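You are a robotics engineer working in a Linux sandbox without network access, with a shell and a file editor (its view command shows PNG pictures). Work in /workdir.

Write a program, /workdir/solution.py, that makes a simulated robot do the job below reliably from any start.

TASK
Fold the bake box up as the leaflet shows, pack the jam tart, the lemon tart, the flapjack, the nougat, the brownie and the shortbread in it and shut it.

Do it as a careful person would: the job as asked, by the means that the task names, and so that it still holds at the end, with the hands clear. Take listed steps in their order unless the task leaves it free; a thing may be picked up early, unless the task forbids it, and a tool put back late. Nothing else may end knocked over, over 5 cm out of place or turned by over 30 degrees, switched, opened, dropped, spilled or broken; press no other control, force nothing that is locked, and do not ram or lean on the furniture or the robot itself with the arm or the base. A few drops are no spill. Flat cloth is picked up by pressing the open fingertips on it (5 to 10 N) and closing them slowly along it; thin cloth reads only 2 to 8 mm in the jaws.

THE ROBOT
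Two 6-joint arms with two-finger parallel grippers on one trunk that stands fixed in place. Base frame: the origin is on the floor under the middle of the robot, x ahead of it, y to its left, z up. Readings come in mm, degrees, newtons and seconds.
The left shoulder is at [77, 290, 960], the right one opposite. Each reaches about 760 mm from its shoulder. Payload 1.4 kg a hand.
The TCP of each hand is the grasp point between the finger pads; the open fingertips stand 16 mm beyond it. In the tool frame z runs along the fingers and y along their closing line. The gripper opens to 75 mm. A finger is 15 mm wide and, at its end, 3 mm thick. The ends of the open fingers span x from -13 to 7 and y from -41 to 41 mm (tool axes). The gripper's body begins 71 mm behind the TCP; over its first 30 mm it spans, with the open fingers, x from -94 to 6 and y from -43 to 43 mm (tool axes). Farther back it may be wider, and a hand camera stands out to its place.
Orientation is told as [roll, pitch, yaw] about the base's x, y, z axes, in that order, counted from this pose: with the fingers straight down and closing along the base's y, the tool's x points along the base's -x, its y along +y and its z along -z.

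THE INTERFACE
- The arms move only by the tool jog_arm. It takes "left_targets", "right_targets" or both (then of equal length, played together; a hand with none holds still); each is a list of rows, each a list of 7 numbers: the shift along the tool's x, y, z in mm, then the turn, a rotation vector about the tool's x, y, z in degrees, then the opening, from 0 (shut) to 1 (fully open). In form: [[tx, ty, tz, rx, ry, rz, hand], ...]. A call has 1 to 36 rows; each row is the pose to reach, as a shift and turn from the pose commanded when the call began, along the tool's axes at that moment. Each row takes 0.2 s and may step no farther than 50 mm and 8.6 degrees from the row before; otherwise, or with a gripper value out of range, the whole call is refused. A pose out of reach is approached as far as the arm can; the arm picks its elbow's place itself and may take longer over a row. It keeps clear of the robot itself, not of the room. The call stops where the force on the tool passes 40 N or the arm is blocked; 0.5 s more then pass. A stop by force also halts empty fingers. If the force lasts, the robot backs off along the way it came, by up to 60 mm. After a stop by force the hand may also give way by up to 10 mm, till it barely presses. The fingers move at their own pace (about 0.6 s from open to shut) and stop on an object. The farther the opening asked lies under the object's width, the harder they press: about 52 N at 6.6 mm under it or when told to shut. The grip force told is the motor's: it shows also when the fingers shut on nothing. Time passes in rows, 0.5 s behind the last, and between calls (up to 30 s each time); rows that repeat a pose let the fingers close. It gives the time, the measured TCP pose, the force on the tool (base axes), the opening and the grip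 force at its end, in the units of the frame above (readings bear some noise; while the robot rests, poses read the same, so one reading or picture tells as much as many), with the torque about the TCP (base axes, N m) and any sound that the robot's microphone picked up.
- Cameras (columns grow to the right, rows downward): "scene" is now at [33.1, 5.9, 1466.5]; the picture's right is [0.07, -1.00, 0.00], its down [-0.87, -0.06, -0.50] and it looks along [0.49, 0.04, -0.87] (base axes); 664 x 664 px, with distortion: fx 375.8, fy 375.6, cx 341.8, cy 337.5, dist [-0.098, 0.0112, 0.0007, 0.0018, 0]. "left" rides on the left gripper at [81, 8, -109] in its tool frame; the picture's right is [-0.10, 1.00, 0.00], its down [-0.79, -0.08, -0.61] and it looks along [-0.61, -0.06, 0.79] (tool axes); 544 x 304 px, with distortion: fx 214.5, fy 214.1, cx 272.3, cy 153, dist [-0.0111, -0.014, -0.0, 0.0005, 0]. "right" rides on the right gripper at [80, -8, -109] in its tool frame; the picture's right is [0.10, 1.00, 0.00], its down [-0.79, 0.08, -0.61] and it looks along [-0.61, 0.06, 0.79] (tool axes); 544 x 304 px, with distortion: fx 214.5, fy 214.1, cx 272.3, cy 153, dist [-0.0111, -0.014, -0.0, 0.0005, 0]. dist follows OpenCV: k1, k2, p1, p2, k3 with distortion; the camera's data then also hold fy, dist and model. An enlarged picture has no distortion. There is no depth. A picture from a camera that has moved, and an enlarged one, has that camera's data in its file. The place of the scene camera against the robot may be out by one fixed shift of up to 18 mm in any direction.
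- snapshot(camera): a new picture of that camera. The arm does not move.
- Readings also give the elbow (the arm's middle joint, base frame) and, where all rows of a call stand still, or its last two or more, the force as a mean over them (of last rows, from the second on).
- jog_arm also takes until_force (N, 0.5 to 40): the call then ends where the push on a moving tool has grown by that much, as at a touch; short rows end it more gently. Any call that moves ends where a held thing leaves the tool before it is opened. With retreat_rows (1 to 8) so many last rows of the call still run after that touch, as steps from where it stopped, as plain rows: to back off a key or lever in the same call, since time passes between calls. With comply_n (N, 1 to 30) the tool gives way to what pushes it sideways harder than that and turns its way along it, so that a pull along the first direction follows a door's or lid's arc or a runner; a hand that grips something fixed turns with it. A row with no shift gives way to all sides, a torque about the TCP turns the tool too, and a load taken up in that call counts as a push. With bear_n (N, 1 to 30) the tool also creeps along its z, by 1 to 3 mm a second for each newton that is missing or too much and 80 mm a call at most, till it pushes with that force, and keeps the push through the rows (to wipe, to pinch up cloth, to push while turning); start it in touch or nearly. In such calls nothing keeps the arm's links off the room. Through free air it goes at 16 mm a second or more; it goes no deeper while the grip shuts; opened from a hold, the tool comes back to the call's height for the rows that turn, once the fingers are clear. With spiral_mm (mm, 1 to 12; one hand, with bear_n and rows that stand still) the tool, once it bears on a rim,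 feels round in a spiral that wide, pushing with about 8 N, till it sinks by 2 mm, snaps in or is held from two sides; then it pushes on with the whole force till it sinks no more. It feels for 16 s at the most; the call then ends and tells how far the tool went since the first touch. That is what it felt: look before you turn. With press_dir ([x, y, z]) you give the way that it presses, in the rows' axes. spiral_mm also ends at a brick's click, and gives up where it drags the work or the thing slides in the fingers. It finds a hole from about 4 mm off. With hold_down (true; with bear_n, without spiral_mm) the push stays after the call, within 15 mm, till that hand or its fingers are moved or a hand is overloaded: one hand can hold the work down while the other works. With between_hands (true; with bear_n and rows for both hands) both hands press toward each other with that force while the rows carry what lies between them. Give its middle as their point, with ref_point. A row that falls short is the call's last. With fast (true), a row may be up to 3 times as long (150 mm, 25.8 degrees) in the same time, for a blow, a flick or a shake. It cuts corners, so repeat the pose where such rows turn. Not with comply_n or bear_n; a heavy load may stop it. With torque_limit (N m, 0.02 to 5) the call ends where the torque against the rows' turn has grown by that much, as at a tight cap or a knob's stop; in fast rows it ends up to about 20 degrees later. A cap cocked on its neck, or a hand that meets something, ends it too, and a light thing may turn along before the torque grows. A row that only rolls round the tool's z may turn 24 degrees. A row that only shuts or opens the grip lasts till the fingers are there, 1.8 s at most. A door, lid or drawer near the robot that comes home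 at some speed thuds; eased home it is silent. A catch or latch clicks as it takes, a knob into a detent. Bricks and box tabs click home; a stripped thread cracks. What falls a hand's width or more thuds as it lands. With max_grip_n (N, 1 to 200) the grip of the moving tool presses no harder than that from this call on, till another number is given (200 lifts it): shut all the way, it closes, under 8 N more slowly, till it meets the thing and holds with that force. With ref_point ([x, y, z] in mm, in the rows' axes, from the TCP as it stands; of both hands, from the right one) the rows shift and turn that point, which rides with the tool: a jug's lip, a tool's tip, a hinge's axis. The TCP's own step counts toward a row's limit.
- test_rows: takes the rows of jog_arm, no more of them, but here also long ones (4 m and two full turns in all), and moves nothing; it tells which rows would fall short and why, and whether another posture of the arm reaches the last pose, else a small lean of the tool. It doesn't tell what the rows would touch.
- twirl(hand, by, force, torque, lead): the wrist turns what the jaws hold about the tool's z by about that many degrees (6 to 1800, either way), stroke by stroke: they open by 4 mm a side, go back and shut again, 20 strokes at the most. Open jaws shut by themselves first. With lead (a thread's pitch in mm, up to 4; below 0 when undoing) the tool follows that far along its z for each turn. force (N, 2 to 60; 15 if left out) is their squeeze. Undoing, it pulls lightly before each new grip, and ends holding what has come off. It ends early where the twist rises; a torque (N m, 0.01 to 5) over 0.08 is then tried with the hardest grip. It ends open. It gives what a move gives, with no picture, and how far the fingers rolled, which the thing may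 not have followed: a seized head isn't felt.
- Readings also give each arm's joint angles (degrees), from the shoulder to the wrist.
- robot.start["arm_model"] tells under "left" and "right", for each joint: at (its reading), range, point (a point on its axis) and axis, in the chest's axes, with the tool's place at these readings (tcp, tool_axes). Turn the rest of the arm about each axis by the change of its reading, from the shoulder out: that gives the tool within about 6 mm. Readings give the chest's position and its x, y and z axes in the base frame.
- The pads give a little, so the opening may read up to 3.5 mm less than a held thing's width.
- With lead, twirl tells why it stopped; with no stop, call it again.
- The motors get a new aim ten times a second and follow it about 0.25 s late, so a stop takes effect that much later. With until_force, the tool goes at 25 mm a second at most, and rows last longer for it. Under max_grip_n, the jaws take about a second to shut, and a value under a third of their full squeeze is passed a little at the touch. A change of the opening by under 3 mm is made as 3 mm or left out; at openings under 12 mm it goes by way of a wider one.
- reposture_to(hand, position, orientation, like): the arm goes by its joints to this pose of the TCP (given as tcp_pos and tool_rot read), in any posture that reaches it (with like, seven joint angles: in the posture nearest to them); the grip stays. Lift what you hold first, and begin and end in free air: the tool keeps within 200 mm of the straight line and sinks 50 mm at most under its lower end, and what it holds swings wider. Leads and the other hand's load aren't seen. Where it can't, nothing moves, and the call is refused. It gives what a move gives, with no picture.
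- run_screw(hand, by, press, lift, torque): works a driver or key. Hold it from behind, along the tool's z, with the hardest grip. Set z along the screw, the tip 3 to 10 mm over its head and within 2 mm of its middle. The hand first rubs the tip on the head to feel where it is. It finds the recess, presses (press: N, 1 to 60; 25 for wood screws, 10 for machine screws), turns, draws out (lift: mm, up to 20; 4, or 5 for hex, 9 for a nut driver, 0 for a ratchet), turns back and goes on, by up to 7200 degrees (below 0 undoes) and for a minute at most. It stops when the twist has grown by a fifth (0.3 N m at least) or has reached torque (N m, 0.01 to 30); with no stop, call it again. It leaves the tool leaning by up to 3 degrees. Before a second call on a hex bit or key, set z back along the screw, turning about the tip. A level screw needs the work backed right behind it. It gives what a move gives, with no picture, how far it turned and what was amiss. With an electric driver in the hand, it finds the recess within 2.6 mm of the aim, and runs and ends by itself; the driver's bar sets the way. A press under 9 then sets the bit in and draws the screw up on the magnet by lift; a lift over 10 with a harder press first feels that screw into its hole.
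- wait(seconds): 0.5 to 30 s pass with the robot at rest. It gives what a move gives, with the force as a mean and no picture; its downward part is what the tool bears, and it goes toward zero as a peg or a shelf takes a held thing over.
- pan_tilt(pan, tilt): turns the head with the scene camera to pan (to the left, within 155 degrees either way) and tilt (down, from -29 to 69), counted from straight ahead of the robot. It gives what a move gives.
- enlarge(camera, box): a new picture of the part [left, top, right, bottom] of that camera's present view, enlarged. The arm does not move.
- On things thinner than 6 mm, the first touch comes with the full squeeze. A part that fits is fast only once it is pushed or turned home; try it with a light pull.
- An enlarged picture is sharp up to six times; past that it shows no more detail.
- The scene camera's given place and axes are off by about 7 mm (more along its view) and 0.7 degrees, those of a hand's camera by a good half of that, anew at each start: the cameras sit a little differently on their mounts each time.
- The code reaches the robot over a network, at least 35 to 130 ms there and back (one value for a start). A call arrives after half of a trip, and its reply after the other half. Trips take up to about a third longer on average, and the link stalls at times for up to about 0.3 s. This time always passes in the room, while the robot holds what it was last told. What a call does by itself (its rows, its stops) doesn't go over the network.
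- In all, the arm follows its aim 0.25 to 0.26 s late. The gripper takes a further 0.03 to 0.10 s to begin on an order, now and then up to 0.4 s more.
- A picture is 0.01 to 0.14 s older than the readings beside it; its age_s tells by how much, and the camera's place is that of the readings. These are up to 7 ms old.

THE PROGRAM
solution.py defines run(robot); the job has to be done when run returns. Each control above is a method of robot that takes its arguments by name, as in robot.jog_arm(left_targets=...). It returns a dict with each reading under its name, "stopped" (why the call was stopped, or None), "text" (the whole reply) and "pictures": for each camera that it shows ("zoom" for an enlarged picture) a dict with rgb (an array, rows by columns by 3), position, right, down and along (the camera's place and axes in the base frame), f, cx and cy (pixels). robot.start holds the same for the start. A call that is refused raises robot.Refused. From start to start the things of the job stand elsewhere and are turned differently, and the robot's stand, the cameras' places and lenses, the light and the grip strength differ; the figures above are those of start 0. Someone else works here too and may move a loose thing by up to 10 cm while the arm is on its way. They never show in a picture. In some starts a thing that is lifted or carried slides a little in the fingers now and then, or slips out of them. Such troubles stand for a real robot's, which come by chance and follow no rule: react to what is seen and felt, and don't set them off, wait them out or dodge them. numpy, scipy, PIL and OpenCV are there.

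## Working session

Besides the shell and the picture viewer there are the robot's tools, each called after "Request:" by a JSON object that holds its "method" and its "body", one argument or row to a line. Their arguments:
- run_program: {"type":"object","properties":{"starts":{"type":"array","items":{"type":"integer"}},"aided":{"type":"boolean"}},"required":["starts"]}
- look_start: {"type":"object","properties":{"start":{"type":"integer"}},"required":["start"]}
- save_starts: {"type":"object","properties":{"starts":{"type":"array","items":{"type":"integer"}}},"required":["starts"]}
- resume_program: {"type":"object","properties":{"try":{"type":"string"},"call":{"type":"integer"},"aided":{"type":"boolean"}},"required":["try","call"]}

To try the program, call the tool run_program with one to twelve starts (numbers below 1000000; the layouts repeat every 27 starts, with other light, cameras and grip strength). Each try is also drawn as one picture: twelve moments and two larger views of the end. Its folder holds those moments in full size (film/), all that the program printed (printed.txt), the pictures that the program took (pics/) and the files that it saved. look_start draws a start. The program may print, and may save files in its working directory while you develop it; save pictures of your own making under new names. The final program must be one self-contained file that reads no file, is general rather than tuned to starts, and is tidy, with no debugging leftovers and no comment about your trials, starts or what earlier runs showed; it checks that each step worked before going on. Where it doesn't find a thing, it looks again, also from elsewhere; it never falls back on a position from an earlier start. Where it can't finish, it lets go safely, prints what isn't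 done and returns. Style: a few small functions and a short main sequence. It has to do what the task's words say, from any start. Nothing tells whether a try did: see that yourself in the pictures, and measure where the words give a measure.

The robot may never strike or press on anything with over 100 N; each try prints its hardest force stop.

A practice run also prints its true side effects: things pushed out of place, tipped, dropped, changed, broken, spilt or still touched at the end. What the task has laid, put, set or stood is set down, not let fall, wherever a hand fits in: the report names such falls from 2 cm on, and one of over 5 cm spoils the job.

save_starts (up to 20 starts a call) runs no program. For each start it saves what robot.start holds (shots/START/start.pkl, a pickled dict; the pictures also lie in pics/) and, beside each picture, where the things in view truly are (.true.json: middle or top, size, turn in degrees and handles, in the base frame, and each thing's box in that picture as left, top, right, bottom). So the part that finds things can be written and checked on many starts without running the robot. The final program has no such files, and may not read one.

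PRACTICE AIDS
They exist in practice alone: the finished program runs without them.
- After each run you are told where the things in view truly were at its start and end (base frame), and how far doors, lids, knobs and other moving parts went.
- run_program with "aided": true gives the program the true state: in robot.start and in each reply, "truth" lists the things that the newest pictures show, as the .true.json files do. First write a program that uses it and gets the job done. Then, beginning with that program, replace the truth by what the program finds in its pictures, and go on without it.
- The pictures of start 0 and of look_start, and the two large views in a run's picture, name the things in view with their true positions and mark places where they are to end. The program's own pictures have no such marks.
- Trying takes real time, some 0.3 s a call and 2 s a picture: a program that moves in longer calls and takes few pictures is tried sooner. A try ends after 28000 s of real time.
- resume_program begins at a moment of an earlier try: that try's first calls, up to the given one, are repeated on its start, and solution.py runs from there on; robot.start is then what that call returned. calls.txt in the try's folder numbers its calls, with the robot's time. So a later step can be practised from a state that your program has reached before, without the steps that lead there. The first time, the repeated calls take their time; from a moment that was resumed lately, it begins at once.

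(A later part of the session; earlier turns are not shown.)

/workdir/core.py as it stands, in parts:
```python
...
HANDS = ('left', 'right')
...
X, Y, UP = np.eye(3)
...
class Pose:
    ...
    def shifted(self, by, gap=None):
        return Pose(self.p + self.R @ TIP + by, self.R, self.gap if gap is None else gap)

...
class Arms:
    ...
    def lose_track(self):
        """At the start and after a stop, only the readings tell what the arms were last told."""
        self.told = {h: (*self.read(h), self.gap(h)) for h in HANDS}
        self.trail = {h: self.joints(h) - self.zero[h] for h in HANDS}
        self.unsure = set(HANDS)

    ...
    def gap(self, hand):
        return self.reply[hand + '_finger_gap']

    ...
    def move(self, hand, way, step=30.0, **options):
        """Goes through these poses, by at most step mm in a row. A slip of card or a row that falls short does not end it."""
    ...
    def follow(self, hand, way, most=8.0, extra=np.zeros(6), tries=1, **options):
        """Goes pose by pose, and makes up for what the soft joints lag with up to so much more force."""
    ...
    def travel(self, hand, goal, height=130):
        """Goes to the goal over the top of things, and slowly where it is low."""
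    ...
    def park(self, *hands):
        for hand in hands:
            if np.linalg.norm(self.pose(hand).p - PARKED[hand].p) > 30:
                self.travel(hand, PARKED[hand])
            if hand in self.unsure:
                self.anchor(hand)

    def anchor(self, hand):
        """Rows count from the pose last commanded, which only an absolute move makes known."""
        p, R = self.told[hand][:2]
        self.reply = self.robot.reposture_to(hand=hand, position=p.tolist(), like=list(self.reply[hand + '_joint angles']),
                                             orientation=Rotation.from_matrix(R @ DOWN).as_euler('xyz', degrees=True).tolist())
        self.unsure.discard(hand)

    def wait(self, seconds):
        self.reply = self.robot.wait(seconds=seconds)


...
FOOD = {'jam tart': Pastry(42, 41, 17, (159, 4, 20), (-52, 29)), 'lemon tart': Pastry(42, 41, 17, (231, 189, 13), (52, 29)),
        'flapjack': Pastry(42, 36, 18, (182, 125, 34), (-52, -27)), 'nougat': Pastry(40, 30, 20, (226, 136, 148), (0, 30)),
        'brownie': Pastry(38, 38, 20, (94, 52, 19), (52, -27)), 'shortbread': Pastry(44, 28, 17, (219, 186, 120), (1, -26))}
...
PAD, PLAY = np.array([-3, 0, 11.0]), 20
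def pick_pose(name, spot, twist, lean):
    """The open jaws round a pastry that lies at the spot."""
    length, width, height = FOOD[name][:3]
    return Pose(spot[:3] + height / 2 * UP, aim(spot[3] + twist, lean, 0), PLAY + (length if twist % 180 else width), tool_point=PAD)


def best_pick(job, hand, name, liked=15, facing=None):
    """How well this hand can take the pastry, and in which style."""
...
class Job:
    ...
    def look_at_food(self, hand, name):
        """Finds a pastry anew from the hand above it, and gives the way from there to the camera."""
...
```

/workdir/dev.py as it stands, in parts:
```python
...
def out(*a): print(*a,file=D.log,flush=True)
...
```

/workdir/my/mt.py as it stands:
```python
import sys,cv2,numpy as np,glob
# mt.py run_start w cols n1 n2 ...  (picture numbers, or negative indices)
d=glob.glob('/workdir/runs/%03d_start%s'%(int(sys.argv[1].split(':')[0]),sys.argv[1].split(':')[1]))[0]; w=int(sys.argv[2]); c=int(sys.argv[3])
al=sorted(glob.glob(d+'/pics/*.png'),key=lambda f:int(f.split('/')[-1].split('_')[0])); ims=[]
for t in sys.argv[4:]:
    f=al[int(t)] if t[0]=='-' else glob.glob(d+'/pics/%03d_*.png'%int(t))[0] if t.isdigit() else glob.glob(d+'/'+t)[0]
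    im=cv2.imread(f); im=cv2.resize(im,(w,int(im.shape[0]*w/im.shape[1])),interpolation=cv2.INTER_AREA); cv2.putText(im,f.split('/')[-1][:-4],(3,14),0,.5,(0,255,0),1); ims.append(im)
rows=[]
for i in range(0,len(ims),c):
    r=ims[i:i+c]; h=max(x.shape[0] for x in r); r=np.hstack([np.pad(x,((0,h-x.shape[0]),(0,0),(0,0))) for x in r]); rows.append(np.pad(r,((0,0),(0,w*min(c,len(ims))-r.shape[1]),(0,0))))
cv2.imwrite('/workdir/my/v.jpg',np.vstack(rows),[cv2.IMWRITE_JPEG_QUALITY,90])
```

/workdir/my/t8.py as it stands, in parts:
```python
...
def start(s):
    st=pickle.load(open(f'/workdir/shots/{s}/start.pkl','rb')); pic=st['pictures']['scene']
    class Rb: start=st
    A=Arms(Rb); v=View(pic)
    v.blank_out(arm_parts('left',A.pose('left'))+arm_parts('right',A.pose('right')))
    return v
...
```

View /workdir/my/v.jpg

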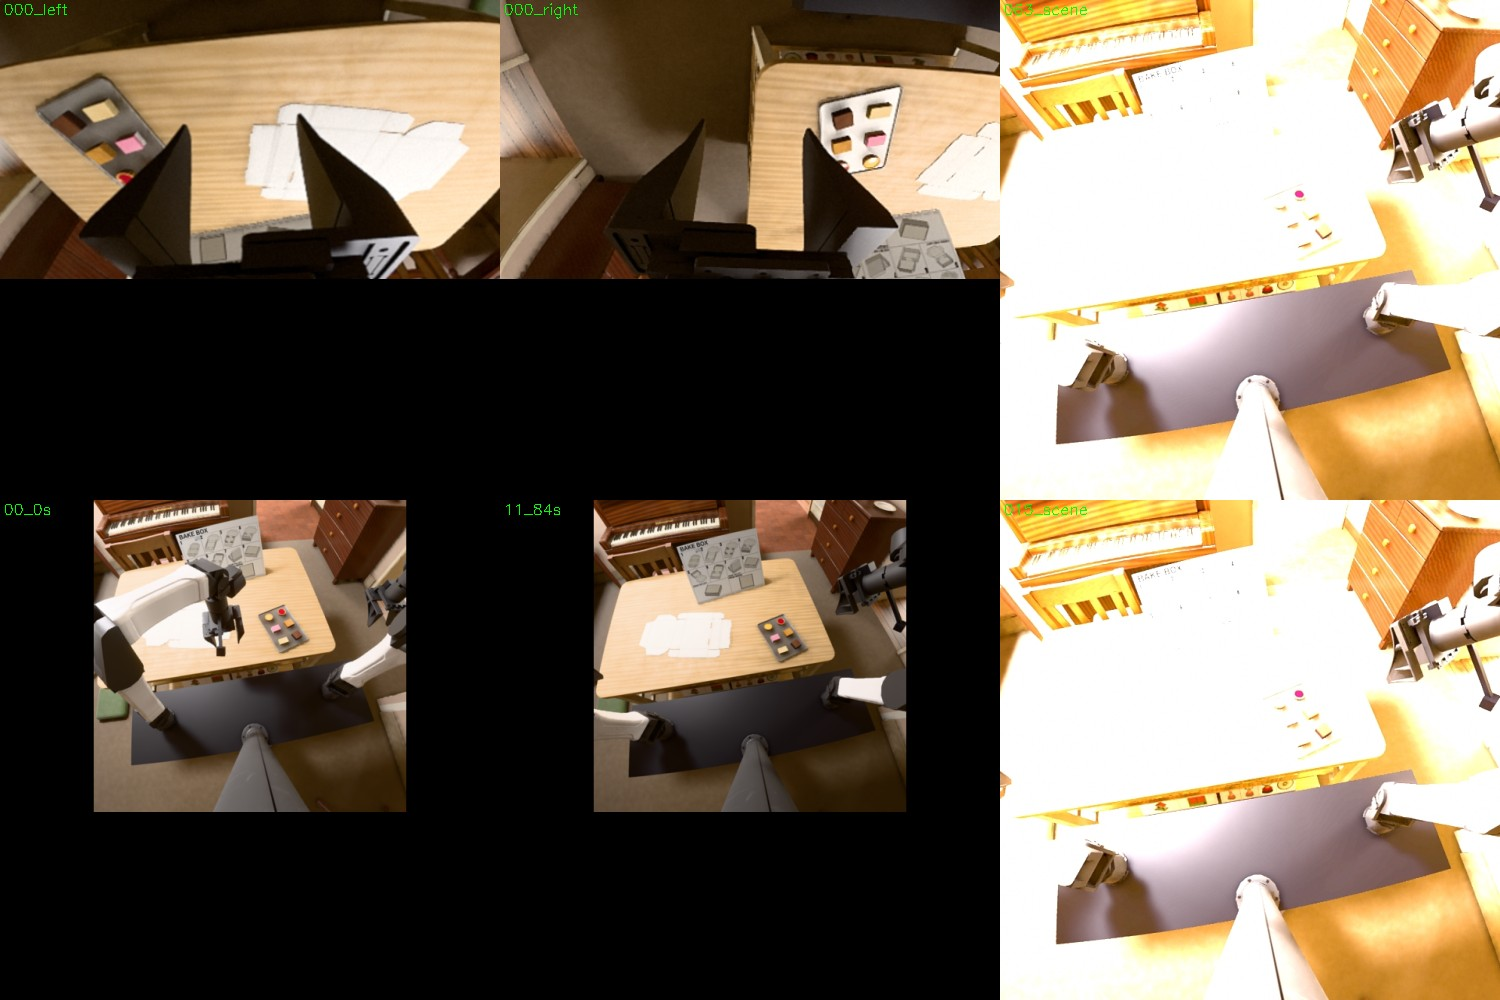

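Request:
{"method": "save_starts", "body": {
  "starts": [253]
}}

```text
shots/253: start.pkl, pics/000_scene.true.json, pics/000_right.true.json, pics/000_left.true.json
```

```bash
cd /workdir; python3 -c "
import cv2
print(cv2.imread('shots/253/pics/000_scene.png').mean())"; ls runs/087_start247/pics/*.png | sed 's/.*\///; s/.png//' | tail -42 | tr '\n' ' '; grep -n snapshot runs/087_start247/calls.txt | tail -9
```

```text
220.1441934908308
687_zoom 688_zoom 689_zoom 692_right 702_zoom 709_zoom 710_zoom 712_zoom 718_zoom 719_zoom 720_zoom 724_right 734_zoom 741_zoom 742_zoom 744_zoom 750_zoom 751_zoom 752_zoom 755_right 765_zoom 773_zoom 774_zoom 777_right 786_zoom 793_zoom 794_zoom 797_right 807_zoom 814_zoom 815_zoom 819_right 830_zoom 837_zoom 839_zoom 845_zoom 846_zoom 847_zoom 849_zoom 883_zoom 884_zoom 885_zoom 37:37 75.7 s snapshot
41:41 84.1 s snapshot
45:45 91.8 s snapshot
631:631 1528.4 s snapshot
662:662 1588.0 s snapshot
693:693 1648.6 s snapshot
714:714 1691.1 s snapshot
734:734 1724.7 s snapshot
755:755 1758.9 s snapshot
```

```bash
cd /workdir; sed -n 626,716p runs/087_start247/calls.txt | awk '{printf "%s:%.1f%s ", $1, $2-p, substr($4,1,1); p=$2}'; echo; python3 my/mt.py 87:247 500 3 692 702 709 724 734 883; grep -h "took it" runs/08[456]_*/log.txt | awk '{print $7, $(NF)}' | sort -n | uniq -c | awk '{printf "%s/%sx%s ", $2,$3,$1}'
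```

```text
626:1522.3e 627:0.1e 628:0.0e 629:4.9j 630:1.1w 631:0.0s 632:1.2j 633:0.8j 634:1.1j 635:1.0j 636:0.7j 637:1.0j 638:1.5j 639:1.3j 640:5.7j 641:0.1e 642:1.0j 643:0.9j 644:1.0j 645:2.1j 646:2.8j 647:5.2j 648:0.0e 649:1.1e 650:8.0j 651:0.0e 652:5.2j 653:3.2j 654:2.3j 655:5.0j 656:1.1w 657:0.0e 658:0.1e 659:0.0e 660:5.1j 661:1.1w 662:0.0s 663:1.3j 664:0.8j 665:1.1j 666:1.0j 667:0.8j 668:0.9j 669:1.2j 670:1.2j 671:5.0j 672:0.0e 673:1.0j 674:1.0j 675:0.9j 676:2.2j 677:2.8j 678:5.0j 679:0.0e 680:0.9e 681:7.9j 682:0.0e 683:5.3j 684:3.2j 685:2.6j 686:5.6j 687:1.1w 688:0.0e 689:0.1e 690:0.0e 691:6.6j 692:1.0w 693:0.1s 694:1.3j 695:0.8j 696:1.1j 697:1.0j 698:0.7j 699:1.0j 700:1.0j 701:6.2j 702:6.1j 703:0.1e 704:1.0j 705:0.9j 706:1.0j 707:2.3j 708:2.8j 709:6.4j 710:0.0e 711:0.9e 712:6.8j 713:1.1w 714:0.0s 715:1.4j 716:0.7j 
-1.4/3x2 -1.1/3x1 -1.1/4x2 -1.0/3x1 -0.8/4x1 -0.5/2x1 -0.2/1x1 0.0/5x1 0.2/6x1 0.3/5x2 0.3/6x1 0.6/18x1 0.8/2x1 1.2/15x1 1.6/1x2 1.7/1x2 1.8/1x4 1.9/0x1 1.9/1x9 1.9/2x2 2.0/0x1 2.0/1x10 2.0/2x6 2.1/1x3 2.1/2x3 2.2/1x7 2.2/2x3 2.3/0x1 2.3/1x4 2.3/2x3 2.4/1x1 2.4/2x1 2.5/0x1 2.5/1x2 2.6/0x1 2.6/1x2 2.6/2x4 2.7/1x4 2.7/2x4 2.8/0x1 2.8/1x3 2.8/2x8 2.9/1x4 2.9/2x2 3.0/1x8 3.0/2x6 3.1/1x1 3.1/2x4 3.2/2x3 3.2/3x2 3.3/1x1 3.3/2x1 3.4/1x2 3.4/2x5 3.5/1x1 3.5/2x12 3.5/3x1 3.5/4x1 3.6/1x3 3.6/2x3 3.6/3x2 3.7/1x1 3.7/2x1 3.7/3x3 3.8/2x1 3.9/2x1 4.0/2x1 4.2/3x1 4.2/4x1 4.4/3x1 4.4/4x1 4.6/2x1 4.6/4x4 4.7/4x3 4.8/4x1 4.8/5x1 4.9/3x1 4.9/4x4 5.0/3x1 5.0/5x1 5.1/4x5 5.2/4x1 5.3/3x1 5.9/4x1 6.1/5x1 6.2/6x1 6.6/5x1 6.6/7x1 7.4/7x1 42.0/0x1 42.0/35x1 42.0/39x1 42.0/46x1 
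```

View /workdir/my/v.jpg

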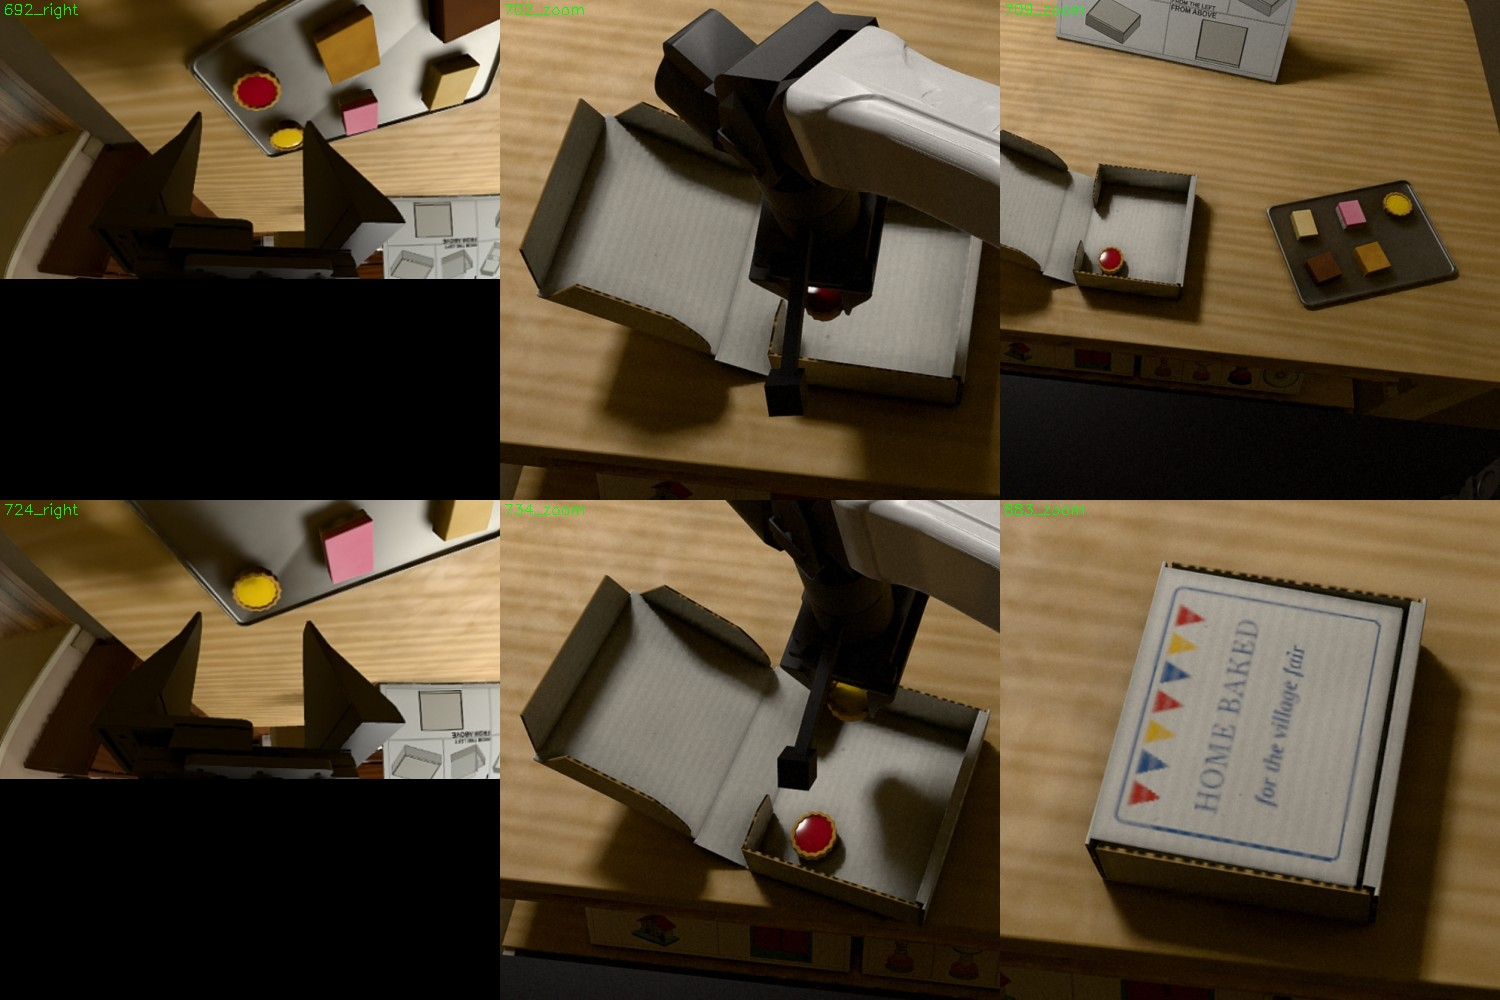

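```bash
cd /workdir; ls -d my/src_v*; for v in 8 9 10 11; do echo "--- v$v"; sed -n '/^def close_lightly/,/^def pick_up/p' my/src_v$v/f_pack.py | head -22; done 2>/dev/null | cut -c1-170 | head -70; ls runs | tail -130 | cut -c1-3 | uniq -c | tr '\n' ' '
```

```text
my/src_v1
my/src_v10
my/src_v11
my/src_v12
my/src_v13
my/src_v2
my/src_v3
my/src_v4
my/src_v5
my/src_v6
my/src_v7
my/src_v8
my/src_v9
--- v8
--- v9
--- v10
--- v11
def close_lightly(arms, hand, pose, name):
    """Closes the jaws by position, to a ninth under the pastry's size, as a grip by force would overshoot and dent it."""
    size = pose.gap - PLAY
    for gap in [size + 3, *(0.89 * size - 3.3 * np.arange(4))]:
        pose.gap = gap
        arms.move(hand, [pose], max_grip_n=200)
        arms.wait(0.5)
        if gap < size and arms.reply[hand + '_finger_force'] > 1:
            note('  took %s - - %.1f' % (name, size - arms.gap(hand)), hand)
            return pose.shifted(0 * UP)
    raise Trouble(f'the {name} is not between the fingers')


def pick_up(job, hand, name, lean):
      1 072      12 073       7 074       5 075      12 076       1 077       1 078      12 079       3 080      12 081      10 082       6 083      12 084      12 085      12 086      12 087 
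```

```bash
cd /workdir; for d in runs/077_* runs/078_* $(ls -d runs/080_* | head -1); do echo "=== $d"; head -c 1500 $d/solution.py; head -c 1800 $d/printed.txt; done; ls -t my/*.py | head -30 | tr '\n' ' '
```

```text
=== runs/077_start118
import sys; sys.path.insert(0,'/workdir')
import dev,core
def steps(job):
    yield core.raise_front,
def run(robot): core.TRIES=1; dev.resume(robot,[76],None,False,steps)
Not done from this step on: raise front (the front wall does not stay folded)
=== runs/078_start107
import sys; sys.path.insert(0,'/workdir')
import dev,core
def run(robot): core.TRIES=1; dev.resume(robot,[73,76],None,False)
=== runs/080_start145
import sys; sys.path.insert(0,'/workdir')
import dev,core
from core import *
def trial(job,name):
    arms=job.arms; hand='right'; lean=15
    above = pick_pose(name, job.food[name], *best_pick(job, hand, name, lean)[1]).shifted(50 * UP, 75)
    arms.travel(hand, above)
    sight = job.look_at_food(hand, name)
    style = best_pick(job, hand, name, lean, above.R)[1]
    pose = pick_pose(name, job.food[name], *style)
    lag = arms.follow(hand, [pose.shifted(35 * UP), pose.shifted(22 * UP)], 3)
    arms.follow(hand, [pose.shifted(-11 * UP)], 3, lag)
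    higher = np.clip(arms.pose(hand).p[2] - pose.p[2] + 5, -6, 14)
    pose = pose.shifted(higher * sight / max(sight[2], 0.35) - 1.5 * UP); size=pose.gap-PLAY
    s=lambda: '%.1f/%.0f'%(size-arms.gap(hand),arms.reply[hand+'_finger_force'])
    arms.follow(hand,[pose],3,lag); rows=[]
    for i in range(7):
        r=[]
        arms.follow(hand,[pose.shifted(0*UP,size+3+i)],3,lag,max_grip_n=200); r.append('%.1f'%(size+3+i-arms.gap(hand)))
        arms.follow(hand,[pose.shifted(0*UP,size-4.5)],3,lag); r.append(s())
        arms.follow(hand,[pose.shifted(25*UP,size-4.5)],3,lag); r.append(s())
        arms.follow(hand,[pose.shifted(-3*UP,size-4.5)],3,lag); r.append(s())
        rows.append(' '.join(r))
    dev.out(name[:2],' | '.join(rows))
    arms.move(hand,[pose,pose,pose.shifted(60*UP)],10)
def steps(job):
    yield get_ready,
    for n in ('shortbread','brownie','jam tart'): yield trial,n
def run(robot): dev.run(robot,False,steps)my/stub.py my/e3.py my/reg.py my/e2.py my/off.py my/dry.py my/e1.py my/cl.py my/p221b.py my/p221.py my/st.py my/yw.py my/p193.py my/exp_grip_last.py my/es.py my/rb2.py my/rb.py my/ck.py my/exp_grip3.py my/gs.py my/exp_grip2.py my/exp_grip.py my/fv.py my/fh.py my/fb3.py my/fb2.py my/fb.py my/rf.py my/gj.py my/l21.py 
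```

```bash
cd /workdir; grep -hE "^(sh|br|ja|le|fl|no) " runs/080_*/log.txt | cut -c1-230 | head -6; for r in 081 082 083; do d=$(ls -d runs/${r}_* | head -1); echo "=== $r"; sed -n '/s=lambda/,$p' $d/solution.py | cut -c1-200 | head -22; grep -hE "^(sh|br|ja|le|fl|no) " runs/${r}_*/log.txt | cut -c1-200 | head -12; done
```

```text
sh 0.1 5.4/3 5.4/3 5.4/3 | 0.4 4.0/2 4.0/2 4.0/2 | 0.0 5.4/4 5.4/3 5.5/3 | 0.4 4.1/2 4.1/2 4.1/2 | 0.0 5.4/3 5.4/3 5.4/3 | 0.3 4.0/2 4.1/2 4.0/3 | -0.1 5.6/4 5.6/4 5.6/4
br 0.3 5.9/5 5.9/6 5.9/5 | -0.1 4.3/3 4.3/3 4.3/3 | 0.4 3.8/3 3.8/2 3.8/2 | -0.1 4.4/3 4.4/2 4.3/3 | 0.3 3.8/3 3.8/3 3.8/3 | -0.1 4.4/3 4.4/4 4.4/3 | 0.4 3.8/3 3.8/2 4.0/2
ja 0.1 5.3/3 5.5/3 5.5/2 | 0.4 4.3/0 4.1/1 4.2/1 | 0.2 3.6/0 4.5/0 4.5/0 | -0.4 4.5/0 4.5/0 4.3/0 | 0.6 4.5/0 4.5/0 4.5/0 | 0.4 4.5/0 4.5/0 4.5/0 | 0.5 4.5/0 4.5/0 4.5/0
sh -0.2 4.0/5 4.0/4 4.0/4 | 0.0 4.2/4 4.2/4 4.2/5 | 0.2 4.8/6 4.6/5 4.8/6 | -0.4 4.0/5 4.0/4 4.0/4 | 0.0 4.2/5 4.2/5 4.2/5 | 0.2 4.8/6 4.8/6 4.8/7 | -0.2 4.2/4 4.2/4 4.2/5
br 0.2 5.4/5 5.4/4 5.4/4 | 0.4 4.0/3 4.0/3 4.0/3 | 0.0 4.8/3 4.8/3 4.8/3 | -0.2 4.2/3 4.4/3 4.4/4 | 0.2 5.8/5 5.8/5 6.0/4 | 0.0 4.4/3 4.4/3 4.4/4 | 0.2 6.0/5 6.0/5 6.0/5
ja 0.0 4.8/3 4.8/3 5.0/2 | 0.0 4.6/3 4.6/2 4.6/2 | -0.4 4.2/2 4.2/2 4.4/1 | 0.4 6.0/4 6.0/4 6.0/3 | -0.2 4.6/2 4.6/2 4.6/1 | -0.4 4.4/1 4.4/2 4.4/2 | 0.2 4.4/0 4.4/0 4.4/0
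=== 081
=== 082
    s=lambda: '%.1f/%.1f'%(size-arms.gap(hand),arms.reply[hand+'_finger_force'])
    for i in range(12):
        grip(seq[0]+(i*.37)%1-.5,max_grip_n=200)
        r=[grip(d if d is None else d+(i*.37)%1-.5,max_grip_n=F) for d in seq[1:]]
        arms.wait(.7); r.append(s()); rows.append(' '.join(r))
    dev.out('R',m,name[:2],' | '.join(rows))
    arms.move(hand,[pose,pose,pose.shifted(60*UP)],10,max_grip_n=200)
def steps(job):
    yield get_ready,
    k=int(abs(job.robot.start['right_tcp_pos'][0])*10)
    for i,n in enumerate(FOOD): yield trial,n,list(M)[(i+k)%len(M)]
def run(robot): dev.run(robot,False,steps)
=== 083
    s=lambda: '%.1f/%.1f'%(size-arms.gap(hand),arms.reply[hand+'_finger_force'])
    def w(): arms.wait(.5); return s()
    for i in range(22):
        d=(i*.37)%1
        go((0,size+12),max_grip_n=200)
        r=[go((0,size+(6+3*d if m=='i' else .5+1.5*d)))]
        r+=[go((-1,0),(0,size-3),max_grip_n=1) if m=='j' else go((0,0),max_grip_n=1)]
        r+=[go((0,arms.gap(hand)),max_grip_n=200) if m=='g' else go((0,arms.gap(hand))) if m=='k' else go((-8,0),(0,0)) if m=='h' else w(), w()]
        rows.append(' '.join(r))
    dev.out('R',m,name[:2],' | '.join(rows))
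    arms.move(hand,[pose,pose,pose.shifted(60*UP)],10,max_grip_n=200)
def steps(job):
    yield get_ready,
    k=int(abs(job.robot.start['right_tcp_pos'][0])*10)
    for i,n in enumerate(FOOD): yield trial,n,'bgkhij'[(i+k)%6]
def run(robot): dev.run(robot,False,steps)
```

```bash
cd /workdir; grep -n "^M" $(ls -d runs/082_* | head -1)/solution.py; sed -n '/def go/,/s=lambda/p' $(ls -d runs/083_* | head -1)/solution.py | cut -c1-220; cat > my/gs2.py <<'E'
import glob,collections,numpy as np
for run in ('082','083'):
    R=collections.defaultdict(list)
    for f in glob.glob('/workdir/runs/%s_*/log.txt'%run):
        for l in open(f):
            if l.startswith('R '):
                _,m,n,rest=l.split(' ',3)
                R[m]+=[[tuple(map(float,t.split('/'))) for t in r.split()] for r in rest.split('|')]
    for m,v in sorted(R.items()):
        v=np.array(v); q=[1,10,50,90,97,100]
        print(run,m,len(v),'depth',np.percentile(v[:,:,0].max(1),q).round(1),'force',np.percentile(v[:,1:,1].max(1),q).round(1),'end',np.percentile(v[:,-1,1],[1,10,50]).round(1))
E
python3 my/gs2.py; grep -h "^R g" runs/083_*/log.txt | cut -c1-330 | head -4;  grep -h "^R j" runs/083_*/log.txt | cut -c1-330 | head -3
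```

```text
5:M={'a':(1.5,[1,None]),'b':(1,[1,None]),'c':(200,[2.2,-.9,-4]),'d':(2.5,[1,-4]),'e':(2.5,[2.2,-.9,-4]),'f':(5,[2,-4])}
    def go(*rows,**k):
        t=arms.reply['time_s']
        arms.reply=job.robot.jog_arm(right_targets=[[0,0,z,0,0,0,g/75] for z,g in rows],**k)
        return s()+'/%.1f'%(arms.reply['time_s']-t)+'!'*bool(arms.reply['stopped'])
    s=lambda: '%.1f/%.1f'%(size-arms.gap(hand),arms.reply[hand+'_finger_force'])
R g fl -0.7/0.1/1.0 1.9/1.2/0.9 1.9/0.9/0.8 1.9/0.6 | -1.0/0.2/1.0 1.7/0.9/0.9 1.7/0.8/0.8 1.7/0.9 | -1.2/0.2/1.0 1.7/0.6/0.9 1.7/0.8/0.8 1.7/1.0 | -0.5/0.1/1.0 2.4/1.4/0.9 2.4/0.6/0.8 2.4/0.6 | -1.7/0.1/1.0 5.8/4.2/1.5 5.8/4.1/0.8 5.8/4.0 | -2.2/0.0/1.0 3.8/4.7/0.9 4.1/2.8/0.8 4.1/2.1 | -0.7/0.0/1.0 1.9/1.1/0.9 1.9/1.5/0.8 1.9/
R g ja -0.8/0.1/1.0 2.9/0.7/1.0 2.9/0.9/0.8 2.9/0.4 | -1.1/0.1/1.1 6.2/4.3/1.8 6.4/3.7/0.8 6.4/3.0 | -1.5/0.0/1.0 4.3/5.1/1.0 4.9/2.5/0.9 4.9/2.1 | -1.1/0.0/1.0 2.8/0.7/0.8 2.8/0.9/0.8 2.8/0.8 | -1.3/0.0/1.1 1.5/0.5/1.0 1.5/1.0/0.8 1.5/1.1 | -1.4/0.1/1.0 1.4/1.6/1.0 1.4/1.6/0.9 1.4/1.0 | -0.6/0.1/1.0 2.2/1.4/1.0 2.2/1.1/0.8 2.2/
R g fl -1.0/0.0/1.0 2.8/0.8/0.8 2.8/1.6/0.8 2.8/1.8 | -1.2/0.1/1.0 1.6/0.2/0.9 1.6/1.0/0.8 1.6/0.2 | -1.4/0.1/0.8 2.4/1.4/0.9 2.4/0.8/0.8 2.4/1.6 | -0.6/0.1/0.8 2.2/1.1/1.0 2.2/1.5/0.8 2.2/1.0 | -0.8/0.1/0.8 2.8/1.8/0.9 3.0/1.8/0.8 3.0/1.0 | -2.0/0.1/0.9 4.4/2.3/1.2 4.4/2.4/0.8 4.4/2.4 | -0.6/0.1/1.0 2.2/1.6/0.9 2.2/1.4/0.8 2.2/
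R g fl -0.2/0.2/0.9 4.5/3.2/1.7 4.5/3.2/0.8 4.5/3.6 | -1.5/0.1/1.0 1.5/1.2/0.9 1.5/0.9/0.8 1.5/1.0 | -1.5/0.0/1.0 2.2/1.2/1.0 2.2/1.9/0.7 2.2/1.2 | -0.8/0.0/1.0 2.0/1.3/1.0 2.0/1.5/0.7 2.0/1.0 | -1.0/0.2/1.0 1.8/1.2/1.0 1.8/0.8/0.7 1.8/0.9 | -2.2/0.0/0.9 4.2/2.8/1.0 4.2/2.9/0.8 4.2/3.7 | -0.8/0.1/1.0 3.0/2.1/0.9 3.0/2.1/0.8 3.0/
R j ja -1.0/0.0/0.9 2.9/1.4/1.0 2.6/1.3 2.6/0.9 | -1.2/0.1/0.9 2.4/0.5/1.0 2.4/1.4 2.4/1.0 | -1.4/0.0/0.8 1.4/0.4/1.0 2.9/1.5 3.1/1.3 | -1.0/0.1/1.0 1.7/0.6/1.0 1.7/0.9 1.7/0.4 | -1.2/0.1/0.8 1.7/0.5/1.0 1.7/0.8 1.7/0.9 | -1.2/0.1/1.0 1.4/0.5/0.9 1.4/0.2 1.4/1.0 | -0.5/0.1/1.0 2.6/1.2/1.4 2.6/1.1 2.6/1.1 | -1.4/0.1/1.0 1.4/0.7/0
R j br -0.9/0.0/1.0 2.9/1.8/1.0 2.9/1.7 2.9/1.8 | -1.2/0.1/1.0 2.6/0.7/1.0 2.6/1.1 2.6/1.8 | -1.3/0.1/1.0 3.3/0.4/1.6 3.0/1.3 3.0/1.7 | -1.1/0.1/1.0 1.7/0.8/1.0 1.7/1.2 1.7/0.9 | -1.2/0.1/1.0 2.6/1.3/1.0 2.6/1.6 2.6/1.6 | -1.3/0.0/1.0 2.3/0.6/1.8 2.3/0.7 2.2/0.9 | -0.6/0.2/1.0 3.0/1.2/1.1 3.0/1.5 3.0/1.3 | -1.1/0.1/1.0 1.7/1.1/1
R j ja -0.2/0.1/1.0 4.8/2.8/1.5 4.8/2.6 4.8/2.8 | -1.2/0.0/0.9 1.6/0.7/1.0 1.6/0.3 1.6/1.5 | -1.4/0.0/1.0 1.6/1.1/1.0 1.6/0.7 2.4/0.2 | -0.8/0.1/0.9 2.2/0.7/1.0 2.2/0.2 2.2/0.7 | -0.8/0.0/0.9 2.0/0.9/1.0 2.0/0.8 2.0/1.1 | -2.0/0.1/0.9 2.0/0.9/1.0 1.8/1.6 1.8/0.6 | -1.2/0.1/1.0 2.6/1.0/1.0 2.6/0.6 2.6/1.0 | -1.4/0.0/0.9 1.6/0.0/1Traceback (most recent call last):
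  File "/workdir/my/gs2.py", line 8, in <module>
    R[m]+=[[tuple(map(float,t.split('/'))) for t in r.split()] for r in rest.split('|')]
            ~~~~~^^^^^^^^^^^^^^^^^^^^^^^^^
ValueError: could not convert string to float: '0.6!'
```

```bash
cd /workdir; sed -i "s/tuple(map(float,t.split('\/')))/tuple(map(float,t.split('\/')[:2]))/" my/gs2.py; cat >> my/gs2.py <<'E'
        if run=='083' and m in 'bgkhj':
            ALL=globals().setdefault('ALL',[]); ALL+=[(x[0,0],x[:,0].max(),x[1:,1].max()) for x in v]
A=np.array(ALL)
for lo in np.arange(-2.5,0.5,.5):
    k=(A[:,0]>=lo)&(A[:,0]<lo+.5)
    if k.sum(): print(lo,k.sum(),np.percentile(A[k,1],[10,50,90,99]).round(1),np.percentile(A[k,2],[50,90,99]).round(1))
E
python3 my/gs2.py; grep -h "^R [ce]" runs/082_*/log.txt | cut -c1-250 | head -8
```

```text
R c no 1.6/1.3 5.7/4.6 5.7/4.1 | 0.9/0.1 5.2/3.4! 5.2/3.4 | 0.4/0.1 5.2/3.5! 5.2/4.0 | 1.1/0.2 5.4/3.1! 5.4/3.3 | 0.4/0.0 5.0/2.8! 5.0/2.8 | 0.9/0.7 5.2/3.7 5.2/3.1 | 1.1/0.1 5.4/3.9 5.7/3.2 | 0.6/0.2 5.4/3.2! 5.4/3.0 | 0.4/0.0 4.7/2.5! 4.7/1.9 | 0.6
R e sh 1.8/1.3 4.4/0.1 4.4/0.5 | 1.3/0.1 4.2/1.0! 4.2/0.4 | 0.3/0.2 2.7/0.1 5.4/1.5 | 1.3/0.1 5.1/1.2 5.1/1.1 | 1.3/0.1 5.1/0.9 5.1/0.7 | 0.1/0.0 2.5/0.0 5.4/1.3 | 1.3/0.0 4.2/0.7! 4.2/0.5 | 1.0/0.0 3.9/1.1 3.9/0.4 | 0.1/0.1 2.7/0.0 5.4/1.6 | 2.2/0.0
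R c le 0.3/0.1 7.0/4.4! 4.1/0.1 | 1.1/0.1 4.1/0.8 4.1/0.6 | 1.0/0.1 3.9/0.7 3.9/0.3 | 0.8/0.1 6.0/2.5 3.2/0.2 | 0.4/0.0 4.3/0.6! 4.3/1.2 | 0.3/0.1 3.2/0.4 3.2/0.9 | 1.3/0.1 4.1/0.5 4.1/0.4 | 1.1/0.1 4.1/0.8 4.1/0.4 | 0.0/0.0 3.9/0.2 3.9/0.7 | 0.8/0.0
R e no 1.6/0.0! 4.3/0.8 4.3/1.5 | 1.4/0.0 4.2/1.5! 4.2/1.3 | 1.1/0.0 3.9/0.9 3.9/1.1 | 0.9/0.1 4.6/1.2 4.7/1.4 | 0.7/0.1 4.4/1.4 4.4/1.4 | 0.4/0.1 3.3/1.0 3.3/0.5 | 1.4/0.0 4.2/1.6 4.2/1.3 | 2.1/0.5 3.6/1.4 3.6/0.4 | 1.6/0.0 4.4/1.8 4.4/1.2 | 1.4/0.1
R c no 2.8/2.4 5.2/3.9 5.0/4.1 | 0.8/2.0 4.4/2.3! 4.4/2.8 | 0.2/0.3 4.2/2.1! 4.0/2.1 | 1.6/0.1 4.2/2.4 4.2/1.4 | 1.2/0.1 3.8/2.0 3.8/1.9 | 0.8/0.1 3.2/2.5 3.6/1.4 | 1.6/0.1 5.2/2.6 5.2/1.9 | 1.2/0.1 3.8/1.7 3.8/1.9 | 0.8/0.1 3.6/1.3! 3.4/2.5 | 1.6/0.
R e sh 1.8/1.1 4.8/6.8! 4.8/6.6 | 0.8/1.1 5.0/6.8! 5.2/6.3 | -0.4/0.1 2.4/1.9 2.4/1.9 | 1.2/0.9! 5.4/7.4! 5.4/8.2 | 2.0/1.7 2.0/1.6 2.0/1.8 | 0.8/0.3 4.2/4.8 4.2/4.9 | 2.0/1.9 2.0/1.7 2.0/1.6 | 0.8/1.0 4.0/5.1! 4.0/4.2 | 0.8/0.9 2.8/3.1 3.0/3.3 | 1.8
R c no 2.8/1.2 5.0/4.4 5.0/4.3 | 1.0/0.8 6.0/5.8 5.0/4.7 | 1.0/0.9 5.2/4.3 5.2/4.5 | 1.5/0.0 5.5/3.8! 5.5/3.7 | 1.2/0.3 5.5/4.7 5.5/3.8 | 0.5/0.6 5.8/4.5 4.2/1.9 | 1.0/0.2 4.5/2.5 4.5/2.9 | 0.5/0.7 5.8/4.1 6.2/5.0 | 0.5/0.0 4.5/3.1! 4.5/3.0 | 1.5/0.4
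R e sh 1.8/0.5 4.0/2.6 4.0/3.0 | 1.0/1.0! 4.5/0.0 4.5/0.7 | 1.5/0.1 4.2/0.3 4.2/0.5 | 1.2/0.0 4.2/0.4 4.2/0.6 | 2.2/0.1 5.0/1.2 5.0/1.0 | 0.0/0.1 2.8/0.2 2.8/0.0 | 0.8/0.0 4.0/0.1 4.0/0.0 | 2.0/0.0 4.8/0.5 4.8/0.9 | 0.8/0.0 3.8/0.4 3.8/0.1 | 0.8/0.0 Traceback (most recent call last):
  File "/workdir/my/gs2.py", line 8, in <module>
    R[m]+=[[tuple(map(float,t.split('/')[:2])) for t in r.split()] for r in rest.split('|')]
            ~~~~~^^^^^^^^^^^^^^^^^^^^^^^^^^^^^
ValueError: could not convert string to float: '0.6!'
```

```bash
cd /workdir; sed -i "s/_,m,n,rest=l.split/_,m,n,rest=l.replace('!','').split/" my/gs2.py; python3 my/gs2.py
```

```text
082 a 120 depth [ 1.2  1.6  4.3  6.8  8.7 10.3] force [ 0.5  0.9  1.9  4.   6.6 19.4] end [0.5 0.9 1.9]
082 b 120 depth [0.2 1.2 2.2 6.  6.6 9.1] force [ 0.3  0.7  1.3  3.8  4.4 12.2] end [0.3 0.7 1.3]
082 c 120 depth [3.3 3.8 4.5 6.  6.3 7. ] force [ 0.1  0.7  2.1  4.5  5.3 39.6] end [0.  0.3 1.8]
082 d 120 depth [-1.1  1.5  4.8  5.6  6.6 10.4] force [ 0.   0.3  1.6  3.6  4.5 18.4] end [0.  0.3 1.6]
082 e 120 depth [-2.   1.6  4.2  5.3  5.8  6.3] force [ 0.1  0.5  1.8  4.8  6.5 12.2] end [0.  0.4 1.5]
082 f 120 depth [ 3.   3.6  4.6  5.9  9.9 11.1] force [ 0.   0.1  1.6  4.4 11.1 20.8] end [0.  0.1 1.6]
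083 b 132 depth [ 1.2  1.6  2.4  5.4  6.  10.4] force [ 0.7  1.   1.4  3.1  5.2 13.9] end [0.2 0.6 1.2]
083 g 132 depth [0.9 1.4 2.2 4.8 6.  6.4] force [0.7 1.  1.6 4.2 5.2 7.3] end [0.2 0.6 1.3]
083 h 132 depth [-1.9  0.3  2.   5.1 36.  36. ] force [ 0.7  1.2  2.3  4.3 14.4 43.6] end [0.3 0.8 1.9]
083 i 132 depth [ 1.   1.5  4.   7.4  8.6 11.2] force [ 0.7  1.   2.   5.3  8.8 21. ] end [0.3 0.7 1.7]
083 j 132 depth [1.  1.6 2.6 5.1 5.6 9.4] force [ 0.1  0.6  1.4  2.6 14.3 41.4] end [0.  0.1 1. ]
083 k 132 depth [0.9 1.5 2.4 5.6 6.8 8.4] force [ 0.7  0.9  1.5  4.2  6.5 16.8] end [0.4 0.5 1.2]
-2.5 30 [1.5 3.4 4.5 5.1] [1.5 3.6 4.6]
-2.0 142 [ 1.2  3.8  5.6 25. ] [ 2.2  5.2 31.9]
-1.5 217 [ 1.4  2.2  5.4 31.6] [ 1.4  3.6 24.2]
-1.0 169 [1.9 2.1 4.8 9.7] [ 1.5  2.7 10.8]
-0.5 87 [2.2 2.6 5.4 6.2] [1.6 3.5 5.4]
0.0 12 [0.3 3.2 3.7 5. ] [2.4 4.6 5.2]
```

```bash
cd /workdir; cat > solution.py <<'E'
import sys; sys.path.insert(0,'/workdir')
import dev,core
from core import *
def trial(job,name,m):
    arms=job.arms; hand='right'; lean=15
    above = pick_pose(name, job.food[name], *best_pick(job, hand, name, lean)[1]).shifted(50 * UP, 75)
    arms.travel(hand, above)
    sight = job.look_at_food(hand, name)
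    style = best_pick(job, hand, name, lean, above.R)[1]
    pose = pick_pose(name, job.food[name], *style)
    lag = arms.follow(hand, [pose.shifted(35 * UP), pose.shifted(22 * UP)], 3)
    arms.follow(hand, [pose.shifted(-11 * UP)], 3, lag)
    higher = np.clip(arms.pose(hand).p[2] - pose.p[2] + 5, -6, 14)
    pose = pose.shifted(higher * sight / max(sight[2], 0.35) - UP); size=pose.gap-PLAY
    arms.follow(hand,[pose,pose],3,lag); rows=[]
    def go(*rows,**k):
        t=arms.reply['time_s']
        arms.reply=job.robot.jog_arm(right_targets=[[0,0,z,0,0,0,g/75] for z,g in rows],**k)
        return '%.1f/%.1f/%.1f'%(size-arms.gap(hand),arms.reply[hand+'_finger_force'],arms.reply['time_s']-t)+'!'*bool(arms.reply['stopped'])
    for i in range(24):
        r=[go((0,size+14+(i*.37)%1),max_grip_n=200)]
        if m!='r': r=[go((0,size+.5))]
        g=size-2.6
        if m=='g':
            r+=[go((0,0),max_grip_n=1)]; g=0
            if arms.gap(hand)<size-4 or arms.reply[hand+'_finger_force']>2.8: g=arms.gap(hand); go((0,g),max_grip_n=200)
        else: r+=[go((0,g),max_grip_n=1 if m=='p' else 200)]
        r+=[go((-5,g),(-10,g),(-10,g),(-5,g),(1,g),(0,g))]
        rows.append(' '.join(r))
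    dev.out('R',m,name[:2],' | '.join(rows))
    arms.lose_track(); arms.move(hand,[pose,pose,pose.shifted(60*UP)],10,max_grip_n=200); arms.anchor(hand)
def probe(job):
    job.arms.park(*HANDS); job.robot.pan_tilt(pan=6,tilt=62)
    for b in ([100,150,560,420],[150,220,350,380]): job.robot.enlarge(camera='scene',box=b)
    for p,t in ((60,20),(0,40),(6,62)):
        job.robot.pan_tilt(pan=p,tilt=t); job.arms.wait(5); job.robot.snapshot(camera='scene')
    for h in HANDS: job.robot.snapshot(camera=h)
def steps(job):
    if job.robot.start['pictures']['scene']['rgb'].mean()>170:
        yield probe,
        return
    yield get_ready,
    k=int(abs(job.robot.start['right_tcp_pos'][0])*10); ms=['gpqr'[(i+k)%4] for i in range(6)]
    print(' '.join(n[:2]+':'+m for n,m in zip(FOOD,ms)))
    for n,m in zip(FOOD,ms): yield trial,n,m
def run(robot): core.TRIES=2; dev.run(robot,False,steps)
E
cp solution.py my/exp_grip5.py
```

```text
(no output)
```

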